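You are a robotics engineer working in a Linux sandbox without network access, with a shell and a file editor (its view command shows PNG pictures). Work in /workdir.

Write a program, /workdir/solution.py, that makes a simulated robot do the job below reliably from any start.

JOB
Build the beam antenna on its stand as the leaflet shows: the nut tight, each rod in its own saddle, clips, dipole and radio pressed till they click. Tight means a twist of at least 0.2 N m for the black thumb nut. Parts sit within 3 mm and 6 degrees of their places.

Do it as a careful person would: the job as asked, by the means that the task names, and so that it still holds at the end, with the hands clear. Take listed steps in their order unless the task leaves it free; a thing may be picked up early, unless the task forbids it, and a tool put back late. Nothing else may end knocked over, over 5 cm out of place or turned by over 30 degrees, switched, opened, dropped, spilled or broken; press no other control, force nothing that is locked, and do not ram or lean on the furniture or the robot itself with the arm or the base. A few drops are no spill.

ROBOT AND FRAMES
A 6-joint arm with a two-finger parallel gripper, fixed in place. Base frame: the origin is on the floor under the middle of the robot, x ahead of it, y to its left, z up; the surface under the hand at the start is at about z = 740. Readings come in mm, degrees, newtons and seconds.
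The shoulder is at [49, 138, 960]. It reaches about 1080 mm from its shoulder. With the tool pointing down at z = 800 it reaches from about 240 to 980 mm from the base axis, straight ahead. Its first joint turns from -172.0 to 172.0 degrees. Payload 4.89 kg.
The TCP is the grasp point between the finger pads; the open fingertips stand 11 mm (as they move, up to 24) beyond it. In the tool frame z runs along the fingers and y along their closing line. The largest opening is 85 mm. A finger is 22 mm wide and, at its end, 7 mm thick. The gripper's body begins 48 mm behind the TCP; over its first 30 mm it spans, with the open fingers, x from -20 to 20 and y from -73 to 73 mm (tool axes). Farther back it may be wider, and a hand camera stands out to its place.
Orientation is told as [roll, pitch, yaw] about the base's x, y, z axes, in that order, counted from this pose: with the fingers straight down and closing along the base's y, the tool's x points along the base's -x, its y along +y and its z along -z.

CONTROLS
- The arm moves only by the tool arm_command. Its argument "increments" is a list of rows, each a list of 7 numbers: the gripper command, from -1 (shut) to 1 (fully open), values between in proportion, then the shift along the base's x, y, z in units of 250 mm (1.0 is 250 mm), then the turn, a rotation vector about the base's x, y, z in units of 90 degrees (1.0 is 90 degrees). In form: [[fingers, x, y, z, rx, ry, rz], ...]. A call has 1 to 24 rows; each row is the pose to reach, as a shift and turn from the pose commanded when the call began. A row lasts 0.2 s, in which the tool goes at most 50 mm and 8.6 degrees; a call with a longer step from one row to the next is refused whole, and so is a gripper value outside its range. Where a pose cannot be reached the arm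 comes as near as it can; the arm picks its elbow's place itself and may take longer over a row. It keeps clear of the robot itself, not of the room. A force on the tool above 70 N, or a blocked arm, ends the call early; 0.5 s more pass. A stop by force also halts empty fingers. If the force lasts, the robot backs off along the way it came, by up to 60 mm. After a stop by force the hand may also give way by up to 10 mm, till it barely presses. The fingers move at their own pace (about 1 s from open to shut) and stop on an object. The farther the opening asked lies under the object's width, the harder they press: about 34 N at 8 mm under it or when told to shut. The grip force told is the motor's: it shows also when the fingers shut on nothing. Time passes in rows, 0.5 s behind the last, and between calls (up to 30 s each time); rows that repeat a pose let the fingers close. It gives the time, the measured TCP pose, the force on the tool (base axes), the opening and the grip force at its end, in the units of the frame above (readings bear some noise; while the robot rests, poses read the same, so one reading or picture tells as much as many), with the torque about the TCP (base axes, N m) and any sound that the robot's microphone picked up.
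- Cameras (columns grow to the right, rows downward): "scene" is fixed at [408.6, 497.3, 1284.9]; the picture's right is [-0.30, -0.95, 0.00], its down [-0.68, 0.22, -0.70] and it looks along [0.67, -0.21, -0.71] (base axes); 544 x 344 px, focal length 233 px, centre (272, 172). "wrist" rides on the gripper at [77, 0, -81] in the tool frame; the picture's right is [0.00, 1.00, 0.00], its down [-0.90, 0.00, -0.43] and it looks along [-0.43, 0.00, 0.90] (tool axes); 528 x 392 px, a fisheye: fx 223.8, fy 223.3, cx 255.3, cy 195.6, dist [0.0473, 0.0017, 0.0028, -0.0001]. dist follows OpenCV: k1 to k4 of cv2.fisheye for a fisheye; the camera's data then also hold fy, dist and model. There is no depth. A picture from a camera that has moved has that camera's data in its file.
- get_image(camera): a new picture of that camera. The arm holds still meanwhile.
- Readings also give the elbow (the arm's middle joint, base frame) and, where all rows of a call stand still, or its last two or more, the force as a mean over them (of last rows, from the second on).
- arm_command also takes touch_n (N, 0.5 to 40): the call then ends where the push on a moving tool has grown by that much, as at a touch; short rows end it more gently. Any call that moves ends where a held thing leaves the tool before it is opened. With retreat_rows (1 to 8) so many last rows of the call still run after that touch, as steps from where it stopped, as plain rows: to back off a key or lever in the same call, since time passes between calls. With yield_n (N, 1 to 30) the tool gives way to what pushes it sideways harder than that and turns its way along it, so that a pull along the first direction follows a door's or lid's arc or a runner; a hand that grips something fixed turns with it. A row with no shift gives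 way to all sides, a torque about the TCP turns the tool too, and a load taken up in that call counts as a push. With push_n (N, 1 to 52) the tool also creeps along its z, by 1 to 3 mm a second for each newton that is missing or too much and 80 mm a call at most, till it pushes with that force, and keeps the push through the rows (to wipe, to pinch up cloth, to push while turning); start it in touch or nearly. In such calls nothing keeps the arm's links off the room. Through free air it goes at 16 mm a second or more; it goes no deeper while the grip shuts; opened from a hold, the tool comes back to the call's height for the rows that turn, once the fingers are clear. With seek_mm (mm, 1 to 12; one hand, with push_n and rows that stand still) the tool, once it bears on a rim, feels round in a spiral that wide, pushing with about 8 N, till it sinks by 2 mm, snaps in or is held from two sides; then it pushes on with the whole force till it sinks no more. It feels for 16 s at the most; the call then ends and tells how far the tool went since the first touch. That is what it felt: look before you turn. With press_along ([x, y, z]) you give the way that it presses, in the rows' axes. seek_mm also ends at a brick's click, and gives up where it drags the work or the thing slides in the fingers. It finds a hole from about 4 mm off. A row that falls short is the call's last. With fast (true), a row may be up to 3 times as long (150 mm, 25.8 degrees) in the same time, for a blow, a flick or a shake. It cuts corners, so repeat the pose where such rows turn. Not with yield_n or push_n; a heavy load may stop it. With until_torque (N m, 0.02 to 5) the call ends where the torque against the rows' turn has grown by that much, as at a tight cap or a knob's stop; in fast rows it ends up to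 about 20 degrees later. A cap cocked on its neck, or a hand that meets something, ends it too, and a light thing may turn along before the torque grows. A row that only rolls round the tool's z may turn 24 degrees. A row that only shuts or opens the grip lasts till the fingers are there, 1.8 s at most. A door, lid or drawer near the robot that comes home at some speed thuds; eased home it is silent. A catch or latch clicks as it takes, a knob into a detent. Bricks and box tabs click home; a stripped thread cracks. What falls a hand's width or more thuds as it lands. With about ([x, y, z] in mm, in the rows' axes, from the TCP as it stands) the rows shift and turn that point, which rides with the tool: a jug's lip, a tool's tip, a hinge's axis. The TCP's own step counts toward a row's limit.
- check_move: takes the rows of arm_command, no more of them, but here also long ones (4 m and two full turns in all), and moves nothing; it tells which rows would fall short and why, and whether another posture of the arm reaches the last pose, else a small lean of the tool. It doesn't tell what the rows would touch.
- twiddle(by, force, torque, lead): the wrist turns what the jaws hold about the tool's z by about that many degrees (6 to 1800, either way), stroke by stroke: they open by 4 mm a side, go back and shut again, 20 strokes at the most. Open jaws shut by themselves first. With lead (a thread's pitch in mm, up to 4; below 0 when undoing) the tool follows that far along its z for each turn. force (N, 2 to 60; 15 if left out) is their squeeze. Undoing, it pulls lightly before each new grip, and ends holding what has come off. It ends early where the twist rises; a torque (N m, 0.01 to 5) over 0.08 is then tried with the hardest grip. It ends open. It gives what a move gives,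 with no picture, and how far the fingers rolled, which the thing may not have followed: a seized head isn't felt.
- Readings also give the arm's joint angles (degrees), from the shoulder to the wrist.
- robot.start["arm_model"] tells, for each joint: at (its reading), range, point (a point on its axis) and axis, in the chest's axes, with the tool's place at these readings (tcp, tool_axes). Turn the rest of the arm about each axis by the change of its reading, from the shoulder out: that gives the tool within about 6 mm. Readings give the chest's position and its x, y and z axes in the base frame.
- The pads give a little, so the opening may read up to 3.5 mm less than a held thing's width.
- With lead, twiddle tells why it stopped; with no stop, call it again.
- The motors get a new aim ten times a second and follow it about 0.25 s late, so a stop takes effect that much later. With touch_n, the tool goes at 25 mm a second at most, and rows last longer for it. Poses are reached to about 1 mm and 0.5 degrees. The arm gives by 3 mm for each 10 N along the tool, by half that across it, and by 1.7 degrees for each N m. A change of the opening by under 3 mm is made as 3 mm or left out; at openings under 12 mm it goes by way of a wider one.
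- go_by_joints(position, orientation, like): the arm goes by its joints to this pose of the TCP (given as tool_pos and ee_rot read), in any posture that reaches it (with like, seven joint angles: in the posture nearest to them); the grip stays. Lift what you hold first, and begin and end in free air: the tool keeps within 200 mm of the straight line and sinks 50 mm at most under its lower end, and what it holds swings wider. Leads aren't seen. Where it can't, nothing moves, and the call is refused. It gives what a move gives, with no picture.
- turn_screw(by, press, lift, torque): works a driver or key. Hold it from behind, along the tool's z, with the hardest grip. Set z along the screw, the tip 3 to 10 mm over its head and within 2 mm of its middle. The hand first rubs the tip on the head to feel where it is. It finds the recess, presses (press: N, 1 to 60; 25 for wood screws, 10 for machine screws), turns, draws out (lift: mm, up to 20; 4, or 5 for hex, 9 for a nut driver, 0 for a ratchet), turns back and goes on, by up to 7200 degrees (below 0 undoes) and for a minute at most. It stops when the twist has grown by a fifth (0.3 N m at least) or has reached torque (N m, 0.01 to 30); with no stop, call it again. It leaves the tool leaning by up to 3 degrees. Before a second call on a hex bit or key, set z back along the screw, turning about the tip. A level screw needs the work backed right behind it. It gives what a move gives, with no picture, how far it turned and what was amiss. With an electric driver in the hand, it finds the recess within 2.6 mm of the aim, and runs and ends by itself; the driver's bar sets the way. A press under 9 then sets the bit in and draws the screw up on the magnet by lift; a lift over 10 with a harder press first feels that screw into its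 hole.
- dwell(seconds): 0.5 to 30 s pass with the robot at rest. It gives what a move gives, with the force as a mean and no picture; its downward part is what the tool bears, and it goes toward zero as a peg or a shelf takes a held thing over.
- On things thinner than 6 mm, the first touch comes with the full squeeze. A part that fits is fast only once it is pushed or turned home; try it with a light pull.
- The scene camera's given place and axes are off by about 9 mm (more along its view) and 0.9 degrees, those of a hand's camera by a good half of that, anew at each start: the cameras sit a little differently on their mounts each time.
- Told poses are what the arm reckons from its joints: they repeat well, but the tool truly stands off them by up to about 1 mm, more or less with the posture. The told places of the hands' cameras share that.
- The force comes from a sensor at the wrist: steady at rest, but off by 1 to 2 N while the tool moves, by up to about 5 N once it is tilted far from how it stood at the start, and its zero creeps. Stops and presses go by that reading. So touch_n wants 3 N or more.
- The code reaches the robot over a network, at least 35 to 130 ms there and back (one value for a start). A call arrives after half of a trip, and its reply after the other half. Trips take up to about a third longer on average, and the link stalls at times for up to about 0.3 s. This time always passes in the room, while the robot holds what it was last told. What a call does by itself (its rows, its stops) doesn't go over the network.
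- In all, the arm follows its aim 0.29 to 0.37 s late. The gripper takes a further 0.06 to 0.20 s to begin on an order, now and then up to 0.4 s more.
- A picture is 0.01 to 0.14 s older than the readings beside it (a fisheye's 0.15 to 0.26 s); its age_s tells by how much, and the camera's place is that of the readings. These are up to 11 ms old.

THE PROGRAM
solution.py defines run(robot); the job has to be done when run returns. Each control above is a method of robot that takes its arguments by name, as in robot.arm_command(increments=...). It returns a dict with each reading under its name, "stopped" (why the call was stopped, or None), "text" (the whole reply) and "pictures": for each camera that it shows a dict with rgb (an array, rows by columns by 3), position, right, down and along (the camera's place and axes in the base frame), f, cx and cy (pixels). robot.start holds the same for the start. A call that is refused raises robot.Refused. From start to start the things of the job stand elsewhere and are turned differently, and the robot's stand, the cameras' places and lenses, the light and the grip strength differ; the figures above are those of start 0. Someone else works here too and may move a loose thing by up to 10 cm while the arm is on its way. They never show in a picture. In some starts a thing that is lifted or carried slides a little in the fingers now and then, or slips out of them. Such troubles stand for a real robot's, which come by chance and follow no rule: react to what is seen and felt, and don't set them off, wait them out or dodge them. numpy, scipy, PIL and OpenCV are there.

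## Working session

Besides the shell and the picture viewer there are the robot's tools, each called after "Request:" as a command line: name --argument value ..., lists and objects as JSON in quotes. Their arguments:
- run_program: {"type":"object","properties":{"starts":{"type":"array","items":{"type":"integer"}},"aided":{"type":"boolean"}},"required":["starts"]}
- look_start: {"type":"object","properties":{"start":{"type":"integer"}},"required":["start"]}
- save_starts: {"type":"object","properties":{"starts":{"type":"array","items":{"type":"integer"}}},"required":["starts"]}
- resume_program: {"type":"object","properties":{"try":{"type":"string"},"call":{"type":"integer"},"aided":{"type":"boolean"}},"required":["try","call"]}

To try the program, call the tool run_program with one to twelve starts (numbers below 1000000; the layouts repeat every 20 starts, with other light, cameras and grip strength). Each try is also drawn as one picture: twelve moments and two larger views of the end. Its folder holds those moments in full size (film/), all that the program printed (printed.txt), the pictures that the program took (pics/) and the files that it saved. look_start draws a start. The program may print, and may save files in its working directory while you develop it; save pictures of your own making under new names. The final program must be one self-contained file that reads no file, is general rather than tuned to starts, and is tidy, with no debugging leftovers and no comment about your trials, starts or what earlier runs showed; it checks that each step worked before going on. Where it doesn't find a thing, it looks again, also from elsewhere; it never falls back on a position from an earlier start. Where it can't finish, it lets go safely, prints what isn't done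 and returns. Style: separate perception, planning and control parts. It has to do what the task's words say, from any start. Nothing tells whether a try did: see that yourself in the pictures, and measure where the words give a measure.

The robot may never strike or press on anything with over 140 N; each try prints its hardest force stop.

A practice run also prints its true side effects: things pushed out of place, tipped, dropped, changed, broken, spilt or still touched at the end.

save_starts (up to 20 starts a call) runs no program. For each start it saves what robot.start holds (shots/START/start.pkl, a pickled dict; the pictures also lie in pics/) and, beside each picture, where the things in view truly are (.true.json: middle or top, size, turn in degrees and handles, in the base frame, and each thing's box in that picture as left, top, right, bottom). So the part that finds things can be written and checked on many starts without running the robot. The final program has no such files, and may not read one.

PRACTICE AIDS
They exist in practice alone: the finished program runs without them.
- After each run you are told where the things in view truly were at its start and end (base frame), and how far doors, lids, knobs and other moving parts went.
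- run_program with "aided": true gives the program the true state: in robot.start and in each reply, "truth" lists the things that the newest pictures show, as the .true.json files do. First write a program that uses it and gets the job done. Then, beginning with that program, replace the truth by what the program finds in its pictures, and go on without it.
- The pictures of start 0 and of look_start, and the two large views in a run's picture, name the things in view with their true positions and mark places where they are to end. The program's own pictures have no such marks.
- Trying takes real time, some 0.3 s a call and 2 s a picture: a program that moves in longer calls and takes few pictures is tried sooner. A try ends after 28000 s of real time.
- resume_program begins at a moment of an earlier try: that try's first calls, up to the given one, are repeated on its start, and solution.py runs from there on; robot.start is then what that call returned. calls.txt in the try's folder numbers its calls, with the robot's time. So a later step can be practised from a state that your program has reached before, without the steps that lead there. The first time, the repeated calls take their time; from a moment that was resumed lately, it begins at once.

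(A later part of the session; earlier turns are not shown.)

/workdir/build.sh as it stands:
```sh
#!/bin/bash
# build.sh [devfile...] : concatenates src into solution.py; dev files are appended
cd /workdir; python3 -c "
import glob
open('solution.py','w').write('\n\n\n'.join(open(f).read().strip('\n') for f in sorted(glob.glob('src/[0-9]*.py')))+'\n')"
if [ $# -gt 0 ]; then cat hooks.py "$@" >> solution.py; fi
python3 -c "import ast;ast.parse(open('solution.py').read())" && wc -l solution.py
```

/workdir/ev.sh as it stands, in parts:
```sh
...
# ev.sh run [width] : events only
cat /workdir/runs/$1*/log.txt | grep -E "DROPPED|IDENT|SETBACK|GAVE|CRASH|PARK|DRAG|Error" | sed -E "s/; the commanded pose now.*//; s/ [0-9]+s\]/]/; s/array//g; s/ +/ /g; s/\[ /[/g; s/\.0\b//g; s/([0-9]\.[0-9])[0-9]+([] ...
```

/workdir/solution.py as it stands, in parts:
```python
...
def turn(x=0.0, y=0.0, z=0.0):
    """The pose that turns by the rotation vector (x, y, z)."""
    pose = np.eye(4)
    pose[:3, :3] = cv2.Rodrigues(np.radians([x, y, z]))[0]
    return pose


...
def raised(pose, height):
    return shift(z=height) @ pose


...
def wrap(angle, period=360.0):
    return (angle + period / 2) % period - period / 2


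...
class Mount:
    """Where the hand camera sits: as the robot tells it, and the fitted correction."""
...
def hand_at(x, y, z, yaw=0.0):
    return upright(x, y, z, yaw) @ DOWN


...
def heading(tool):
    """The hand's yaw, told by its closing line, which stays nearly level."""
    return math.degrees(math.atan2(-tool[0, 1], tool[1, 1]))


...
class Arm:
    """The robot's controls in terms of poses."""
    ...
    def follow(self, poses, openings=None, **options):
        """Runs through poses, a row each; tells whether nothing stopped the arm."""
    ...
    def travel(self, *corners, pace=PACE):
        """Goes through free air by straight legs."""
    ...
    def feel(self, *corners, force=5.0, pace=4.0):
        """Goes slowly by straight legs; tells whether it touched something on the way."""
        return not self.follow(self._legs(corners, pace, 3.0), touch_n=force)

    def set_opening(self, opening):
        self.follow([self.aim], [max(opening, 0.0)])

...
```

```bash
cd /workdir && cp tmp/final_070.py solution.py; ls tmp | tr '\n' ' '; grep -h "twiddle" runs/05[0-9]*/log.txt runs/04[0-9]*/log.txt | sed -E "s/; the commanded pose now.*//; s/ +/ /g" | cut -c1-330 | tail -8
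```

```text
A.txt B.txt C.txt D.txt E.txt X.txt _state.py a.png all.txt b.png bare.py base.txt c312.pkl cal0.npy cal1.npy cal2.npy cams.py cand_053.py cand_060.py cand_068.py cand_069.py casts.npy cfg.py d1.py d2.py d3.py d4.py d5.py d6.py drop.py e1.py e2.py e3.py ed.py final_028.py final_035.py final_039.py final_045.py final_053.py final_060.py final_068.py final_070.py hand_rake.py held.pkl l9.py lay.pkl lay.py leaf.py leafplane.npy m_scene0.png m_scene1.png m_wrist0.png m_wrist1.png map.py mont.py n.txt none.py nutcheck.py o1 o1.txt o2 o2.txt p1.py p1.txt p10.py p11.py p12.py p13.py p2.py p2.txt p3.py p4.py p5.py p6.py p7.py p8.py p9.py peek.py plan_test.py planner_rake.py plot.py probe_nut.py prof.py q0.py q1.py q10.py q11.py q12.py q13.py q14.py q2.py q3.py q4.py q5.py q6.py q7.py q8.py q9.py r1.py r_clip.png r_clip3.png r_clip6.png r_dipole.png r_nut.png r_radio.png re1.py re2.py rest_view.py roll.py s.py s1.pkl s1.py s2.py s3.py s4.py s5.py s6.py s7.py sa.txt sb.txt src_012 src_015 src_022 src_024 src_028 src_035 src_039 src_045 src_053 src_060 src_068 src_069 src_070 st.py sv_039_start300.pkl sv_039_start301.pkl sv_039_start302.pkl sv_039_start303.pkl sv_039_start304.pkl sv_039_start305.pkl sv_039_start306.pkl sv_039_start307.pkl sv_039_start308.pkl sv_039_start309.pkl sv_039_start310.pkl sv_039_start311.pkl sv_045_start312.pkl sv_045_start313.pkl sv_045_start314.pkl sv_045_start315.pkl sv_045_start316.pkl sv_045_start317.pkl sv_045_start318.pkl sv_045_start319.pkl t1.py t10.py t2.py t3.py t4.py t5.py t6.py t7.py t8.py t9.py t_d.py t_e.py t_h2.py t_h3.py t_h4.py t_h5.py t_h6.py t_held.py t_s.py tilt.py two.sh v218.png vA.py vB.py vD.py vE.py x1.py x2.py x3.py x4.py x5.py y1.py y2.py z1.py z2.py z3.py [155 v25 30s] twiddle 0 {'by': 76.0, 'lead': 1.0, 'force': 25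, 'torque': 0.4} [670. 290.2 838.3 -69.6 0.14] F [ 0.1 -0.1 0. ] T [0.02 0.03 0.02] w 42.0 t 364.6 fingers rolled: 44.0 strokes: 2 stopped: the twist at the wrist rose to the torque asked for
[136 v21 36s] twiddle 0 {'by': 76.0, 'lead': 1.0, 'force': 25, 'torque': 0.4} [570. 339.7 838.6 -72.9 0.1] F [-0.1 0.2 0.6] T [-0.02 -0.03 0.02] w 41.6 t 342.0 fingers rolled: 38.0 strokes: 2 stopped: the twist at the wrist rose to the torque asked for
[137 v21 17s] twiddle 0 {'by': 76.0, 'lead': 1.0, 'force': 25, 'torque': 0.4} [670.3 389.6 838.2 -75.9 0.1] F [-0.5 0. 0.6] T [ 0.01 -0.06 0.01] w 42.2 t 306.8 fingers rolled: 39.0 strokes: 2 stopped: the twist at the wrist rose to the torque asked for
[174 v27 18s] twiddle 0 {'by': 76.0, 'lead': 1.0, 'force': 25, 'torque': 0.4} [669.9 341.4 838.5 -74.4 0.1] F [ 1.2 -0.3 0.8] T [0.03 0.14 0. ] w 39.4 t 382.1 fingers rolled: 9.0 strokes: 2 stopped: the twist at the wrist rose to the torque asked for
[158 v24 17s] twiddle 0 {'by': 76.0, 'lead': 1.0, 'force': 25, 'torque': 0.4} [770.1 440.5 837.6 -96.1 0.22] F [ 0.1 0.3 -0.1] T [-0.04 0.02 -0.01] w 41.2 t 338.8 fingers rolled: 76.0 strokes: 2
[162 v24 17s] twiddle 0 {'by': 76.0, 'lead': 1.0, 'force': 25, 'torque': 0.4} [770.5 439.3 838.6 -57.6 0.1] F [0.2 0.1 0. ] T [-0.02 0.02 -0.02] w 39.3 t 357.9 fingers rolled: 0.0 strokes: 2 stopped: the twist at the wrist rose to the torque asked for
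[157 v24 16s] twiddle 0 {'by': 76.0, 'lead': 1.0, 'force': 25, 'torque': 0.4} [670.4 338.7 838. -87.1 0.2] F [ 0. -0.4 0. ] T [0.06 0. 0.01] w 41.1 t 333.0 fingers rolled: 19.0 strokes: 2 stopped: the twist at the wrist rose to the torque asked for
[150 v22 18s] twiddle 0 {'by': 76.0, 'lead': 1.0, 'force': 25, 'torque': 0.4} [670.1 339.5 838.1 -73. 0.1] F [-0.2 0.2 -0.4] T [-0.03 -0.03 -0.01] w 40.3 t 329.2 fingers rolled: 8.0 strokes: 2 stopped: the twist at the wrist rose to the torque asked for
```

```bash
cd /workdir && cat tmp/nutcheck.py; cat res.sh; grep -l "nutcheck\|def resumed" runs/*/solution.py | tail -20 | tr '\n' ' '; for r in 025 026 027; do for d in runs/${r}_*; do echo "## $d"; head -c 1500 $d/printed.txt; done; done
```

```text
def run(robot):
    b=resumed(robot); arm=b.arm; nut=b.scene.parts[1]; seat=b.scene.goal(nut)
    def yaw():
        t=robot.get_image(camera='wrist').get('truth') or []
        return next((x['yaw'] for x in t if 'nut' in x['name']),None)
    start=b.planner.nut_grip(seat,0)
    arm.set_opening(34); b.hand.go(raised(start,22)); arm.feel(start)
    for tq in (.12,.16,.2,.24,.28,.32,.36,.4,.45,.5,.6,.7,.8,1.0):
        y0=yaw(); want=(y0+22.5-heading(start))%45
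        arm.set_opening(34)
        g=b.planner.nut_grip(seat,want); arm.travel(g); arm.set_opening(0.0); w=arm.opening
        base=arm.aim
        arm.follow([base@turn(z=a) for a in np.arange(1,21)*1.5],until_torque=tq)
        print(tq,'w',w,arm.opening,'hand %.1f'%wrap(heading(base)-heading(arm.pose)),'stop' if arm.stop else 'RAN','nut',y0,yaw(),arm.clicks)
    arm.set_opening(34); arm.travel(backed(arm.aim,50))
#!/bin/bash
# res.sh run call devfile : build for resume_program; devfile uses resumed(robot)
cd /workdir; cat > tmp/_state.py <<F
def resumed(robot):
    b=Builder(robot); load_state(b,"$(cat runs/$1*/state_$2.txt)",$2); return b
F
./build.sh tmp/_state.py $3
runs/010_start13/solution.py runs/011_start13/solution.py runs/013_start0/solution.py runs/014_start0/solution.py runs/016_start23/solution.py runs/020_start101/solution.py runs/021_start109/solution.py runs/022_start109/solution.py runs/025_start135/solution.py runs/026_start135/solution.py runs/027_start135/solution.py runs/037_start1048/solution.py runs/038_start1048/solution.py ## runs/025_start135
2:2.0:0.06 4:3.9:0.19 6:5.6:0.23 8:7.9:0.17 10:9.6:0.20 13:12.7:0.20 16:15.6:0.31 20:19.4:0.30 25:24.3:0.46 30:29.5:0.26
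## runs/026_start135
zero [0.01, 0.02, 0.02, 0.02] 137.0
grip 33.5
-3: hand -2.7 T -0.12 -0.01 nut 140.0
 -6: hand -5.7 T -0.10 -0.04 nut 142.0
 -10: hand -9.7 T -0.06 0.00 nut 146.0
 -15: hand -14.6 T -0.05 -0.03 nut 151.0
 -20: hand -19.6 T -0.03 -0.02 nut 156.0
 -26: hand -25.9 T -0.02 -0.02 nut 162.0
 -32: hand -31.8 T -0.01 -0.02 nut 168.0
 -28: hand -27.9 T 0.08 0.08 nut 165.0
 -24: hand -23.9 T 0.09 0.07 nut 160.0
 -20: hand -20.2 T 0.07 0.07 nut 157.0
 -16: hand -16.2 T 0.10 0.07 nut 153.0
 -12: hand -12.0 T 0.11 0.08 nut 149.0
 -8: hand -8.0 T 0.16 0.08 nut 145.0
 -4: hand -4.1 T 0.13 0.07 nut 141.0
 0: hand 0.0 T 0.10 0.08 nut 141.0
 4: hand 4.1 T 0.13 0.01 nut 140.0
 8: hand 8.2 T 0.04 0.03 nut 140.0
 12: hand 12.3 T -0.04 -0.06 nut 141.0
 16: hand 16.0 T 0.11 0.03 nut 140.0
 20: hand 20.0 T 0.10 0.13 nut 138.0
 25: hand 24.8 T 0.18 0.13 nut 134.0
 30: hand 29.9 T 0.34 0.24 nut 129.0
 35: hand 34.8 T 0.39 0.16 nut 125.0

## runs/027_start135
0.12 w 26.0 26.0 hand 0.5 stop nut 137.0 137.0 0
0.16 w 26.0 26.0 hand 0.9 stop nut 137.0 137.0 0
0.2 w 26.0 26.0 hand 1.1 stop nut 137.0 137.0 0
0.24 w 26.0 26.0 hand 0.5 stop nut 137.0 137.0 0
0.28 w 26.0 26.0 hand 0.7 stop nut 137.0 136.0 0
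0.32 w 26.0 26.0 hand 0.7 stop nut 136.0 136.0 0
0.36 w 26.0 26.0 hand 1.7 stop nut 136.0 135.0 0
0.4 w 26.0 26.0 hand 1.9 stop nut 135.0 134.0 0
0.45 w 26.0 26.0 hand 2.2 stop nut 134.0 133.0 0
0.5 w 26.0 26.0 hand 3.4 stop nut 133.0 131.0 0
0.6 w 26.0 26.0 hand 10.0 stop nut 131.0 123.0 0
0.7 w 26.0 28.1 hand 29.1 RAN nut 123.0 120.0 0
0.8 w 26.0 28.1 hand 29.4 RAN nut 120.0 118.0 0
1.0 w 26.0 27.6 hand 29.4 RAN nut 118.0 117.0 0
```

```bash
cd /workdir && cat > tmp/probe_nut2.py <<'E'


def run(robot):
    arm = Arm(robot, Mount())
    x, y = (670, 340) if arm.pose[1, 3] < 270 else (670, 390)
    def yaw():
        t = robot.get_image(camera='wrist').get('truth') or []
        return next((k['yaw'] for k in t if 'nut' in k['name']), None)
    arm.set_opening(36)
    arm.travel(hand_at(x, y, 950, 90), hand_at(x, y, 880, 90))
    y0 = yaw()
    flat = 90 + wrap(y0 + 22.5 - 90, 45)
    arm.travel(hand_at(x, y, 865, flat))
    print("touched", arm.feel(hand_at(x, y, 839.5, flat)), "nut", y0, "hand", flat)
    for tq in (.16, .2, .24, .28, .32, .36):
        arm.set_opening(34)
        arm.travel(hand_at(x, y, 839.5, flat)); arm.set_opening(0.0); w = arm.opening
        base = arm.aim; before = yaw()
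        arm.follow([base @ turn(z=a) for a in np.arange(1, 8) * 1.5], until_torque=tq)
        after = yaw()
        print(tq, 'w', w, 'hand %.1f' % wrap(heading(base) - heading(arm.pose)), 'stop' if arm.stop else 'RAN', 'nut', before, after)
        flat = 90 + wrap(after + 22.5 - 90, 45)
    arm.set_opening(36)
    arm.travel(raised(arm.aim, 60))
E
cat tmp/final_070.py tmp/probe_nut2.py > solution.py
```

```text
(no output)
```

Request:
resume_program --try "071_start484" --call 430 --aided true

```text
start 484: the program ran to its end; ended at 900 s after 43 calls; force stops 0; side effects: none; picture: runs/074_start484/film.png
truly, at the start (base frame, mm): antenna boom middle [841.0, 379.0, 755.0], turned -102.0 degrees; red antenna rod middle [626.0, 173.0, 759.0], turned -116.0 degrees; yellow antenna rod middle [673.0, 270.0, 759.0], turned -116.0 degrees; green antenna rod middle [611.0, 141.0, 759.0], turned -116.0 degrees; blue antenna rod middle [657.0, 238.0, 759.0], turned -116.0 degrees; purple antenna rod middle [642.0, 206.0, 759.0], turned -116.0 degrees; black thumb nut middle [707.0, 468.0, 747.0], turned -39.0 degrees; orange rod clip middle [543.0, 535.0, 747.0], turned -66.0 degrees; orange rod clip middle [578.0, 376.0, 747.0], turned -99.0 degrees; orange rod clip middle [637.0, 470.0, 747.0], turned -85.0 degrees; orange rod clip middle [544.0, 439.0, 747.0], turned -106.0 degrees; orange rod clip middle [514.0, 328.0, 747.0], turned -92.0 degrees; white dipole block middle [774.0, 36.0, 750.0], turned 9.0 degrees; teal link radio middle [910.0, 91.0, 773.0], turned -84.0 degrees
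truly, at the end (base frame, mm): antenna boom middle [670.0, 390.0, 809.0], turned -90.0 degrees; red antenna rod middle [671.0, 540.0, 814.0], turned -90.0 degrees; yellow antenna rod middle [671.0, 431.0, 814.0], turned -90.0 degrees; green antenna rod middle [671.0, 349.0, 814.0], turned -90.0 degrees; blue antenna rod middle [671.0, 295.0, 814.0], turned -90.0 degrees; purple antenna rod middle [670.0, 240.0, 814.0], turned -90.0 degrees; black thumb nut middle [670.0, 390.0, 816.0], turned -122.0 degrees; orange rod clip middle [670.0, 294.0, 825.0], turned -90.0 degrees; orange rod clip middle [670.0, 240.0, 825.0], turned -90.0 degrees; orange rod clip middle [670.0, 348.0, 825.0], turned -90.0 degrees; orange rod clip middle [670.0, 430.0, 825.0], turned -90.0 degrees; orange rod clip middle [670.0, 540.0, 825.0], turned -90.0 degrees; white dipole block middle [670.0, 485.0, 822.0], turned 90.0 degrees; teal link radio middle [670.0, 485.0, 849.0], turned -54.0 degrees; rod rest middle [644.0, 209.0, 750.0], turned -116.0 degrees; leaflet middle [1044.0, 373.0, 873.0], turned -82.0 degrees
touched False nut -122.0 hand 80.5
0.16 w 26.0 hand 0.7 stop nut -122.0 -122.0
0.2 w 26.0 hand 0.6 stop nut -122.0 -122.0
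0.24 w 26.0 hand 1.0 stop nut -122.0 -122.0
0.28 w 26.0 hand 0.9 stop nut -122.0 -122.0
0.32 w 26.0 hand 1.2 stop nut -122.0 -122.0
0.36 w 26.0 hand 1.6 stop nut -122.0 -122.0
```

```bash
cd /workdir && cp tmp/final_070.py solution.py
```

```text
(no output)
```

```bash
cd /workdir && cat tmp/final_070.py tmp/probe_nut2.py > solution.py
```

```text
(no output)
```

Request:
resume_program --try "071_start495" --call 353 --aided true

```text
start 495: the program ran to its end; ended at 796 s after 43 calls; force stops 0; side effects: none; picture: runs/075_start495/film.png
truly, at the start (base frame, mm): antenna boom middle [774.0, 266.0, 755.0], turned -93.0 degrees; red antenna rod middle [597.0, 44.0, 759.0], turned -76.0 degrees; yellow antenna rod middle [572.0, 149.0, 759.0], turned -76.0 degrees; green antenna rod middle [606.0, 9.0, 759.0], turned -76.0 degrees; blue antenna rod middle [580.0, 114.0, 759.0], turned -76.0 degrees; purple antenna rod middle [589.0, 79.0, 759.0], turned -76.0 degrees; black thumb nut middle [650.0, -58.0, 747.0], turned -176.0 degrees; orange rod clip middle [642.0, 430.0, 747.0], turned -68.0 degrees; orange rod clip middle [566.0, 497.0, 747.0], turned -58.0 degrees; orange rod clip middle [567.0, 449.0, 747.0], turned -87.0 degrees; orange rod clip middle [603.0, 279.0, 747.0], turned -64.0 degrees; orange rod clip middle [550.0, 278.0, 747.0], turned -71.0 degrees; white dipole block middle [837.0, -68.0, 750.0], turned 5.0 degrees; teal link radio middle [725.0, 33.0, 773.0], turned -121.0 degrees; rod rest middle [589.0, 79.0, 750.0], turned -76.0 degrees; plug stand middle [725.0, 33.0, 748.0], turned -121.0 degrees
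truly, at the end (base frame, mm): antenna boom middle [670.0, 340.0, 809.0], turned -90.0 degrees; red antenna rod middle [669.0, 490.0, 814.0], turned -90.0 degrees; yellow antenna rod middle [670.0, 380.0, 814.0], turned -90.0 degrees; green antenna rod middle [670.0, 298.0, 814.0], turned -90.0 degrees; blue antenna rod middle [670.0, 244.0, 814.0], turned -90.0 degrees; purple antenna rod middle [671.0, 190.0, 814.0], turned -90.0 degrees; black thumb nut middle [670.0, 340.0, 816.0], turned 123.0 degrees; orange rod clip middle [671.0, 244.0, 825.0], turned -90.0 degrees; orange rod clip middle [670.0, 298.0, 825.0], turned -90.0 degrees; orange rod clip middle [671.0, 190.0, 825.0], turned -90.0 degrees; orange rod clip middle [670.0, 380.0, 825.0], turned -90.0 degrees; orange rod clip middle [669.0, 490.0, 825.0], turned -90.0 degrees; white dipole block middle [670.0, 435.0, 822.0], turned 90.0 degrees; teal link radio middle [670.0, 435.0, 849.0], turned -91.0 degrees; leaflet middle [967.0, 302.0, 873.0], turned -91.0 degrees; rod rest middle [589.0, 79.0, 750.0], turned -76.0 degrees
touched False nut 123.0 hand 100.5
0.16 w 26.0 hand 0.7 stop nut 123.0 123.0
0.2 w 26.0 hand 0.5 stop nut 123.0 123.0
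0.24 w 26.0 hand 0.7 stop nut 123.0 123.0
0.28 w 26.0 hand 0.8 stop nut 123.0 123.0
0.32 w 26.0 hand 1.3 stop nut 123.0 123.0
0.36 w 26.0 hand 1.4 stop nut 123.0 123.0
```

```bash
cd /workdir && cp tmp/final_070.py solution.py; cmp solution.py runs/071_start495/solution.py && cmp solution.py runs/070_start469/solution.py && echo "restored: identical to the tried program"
```

```text
restored: identical to the tried program
```

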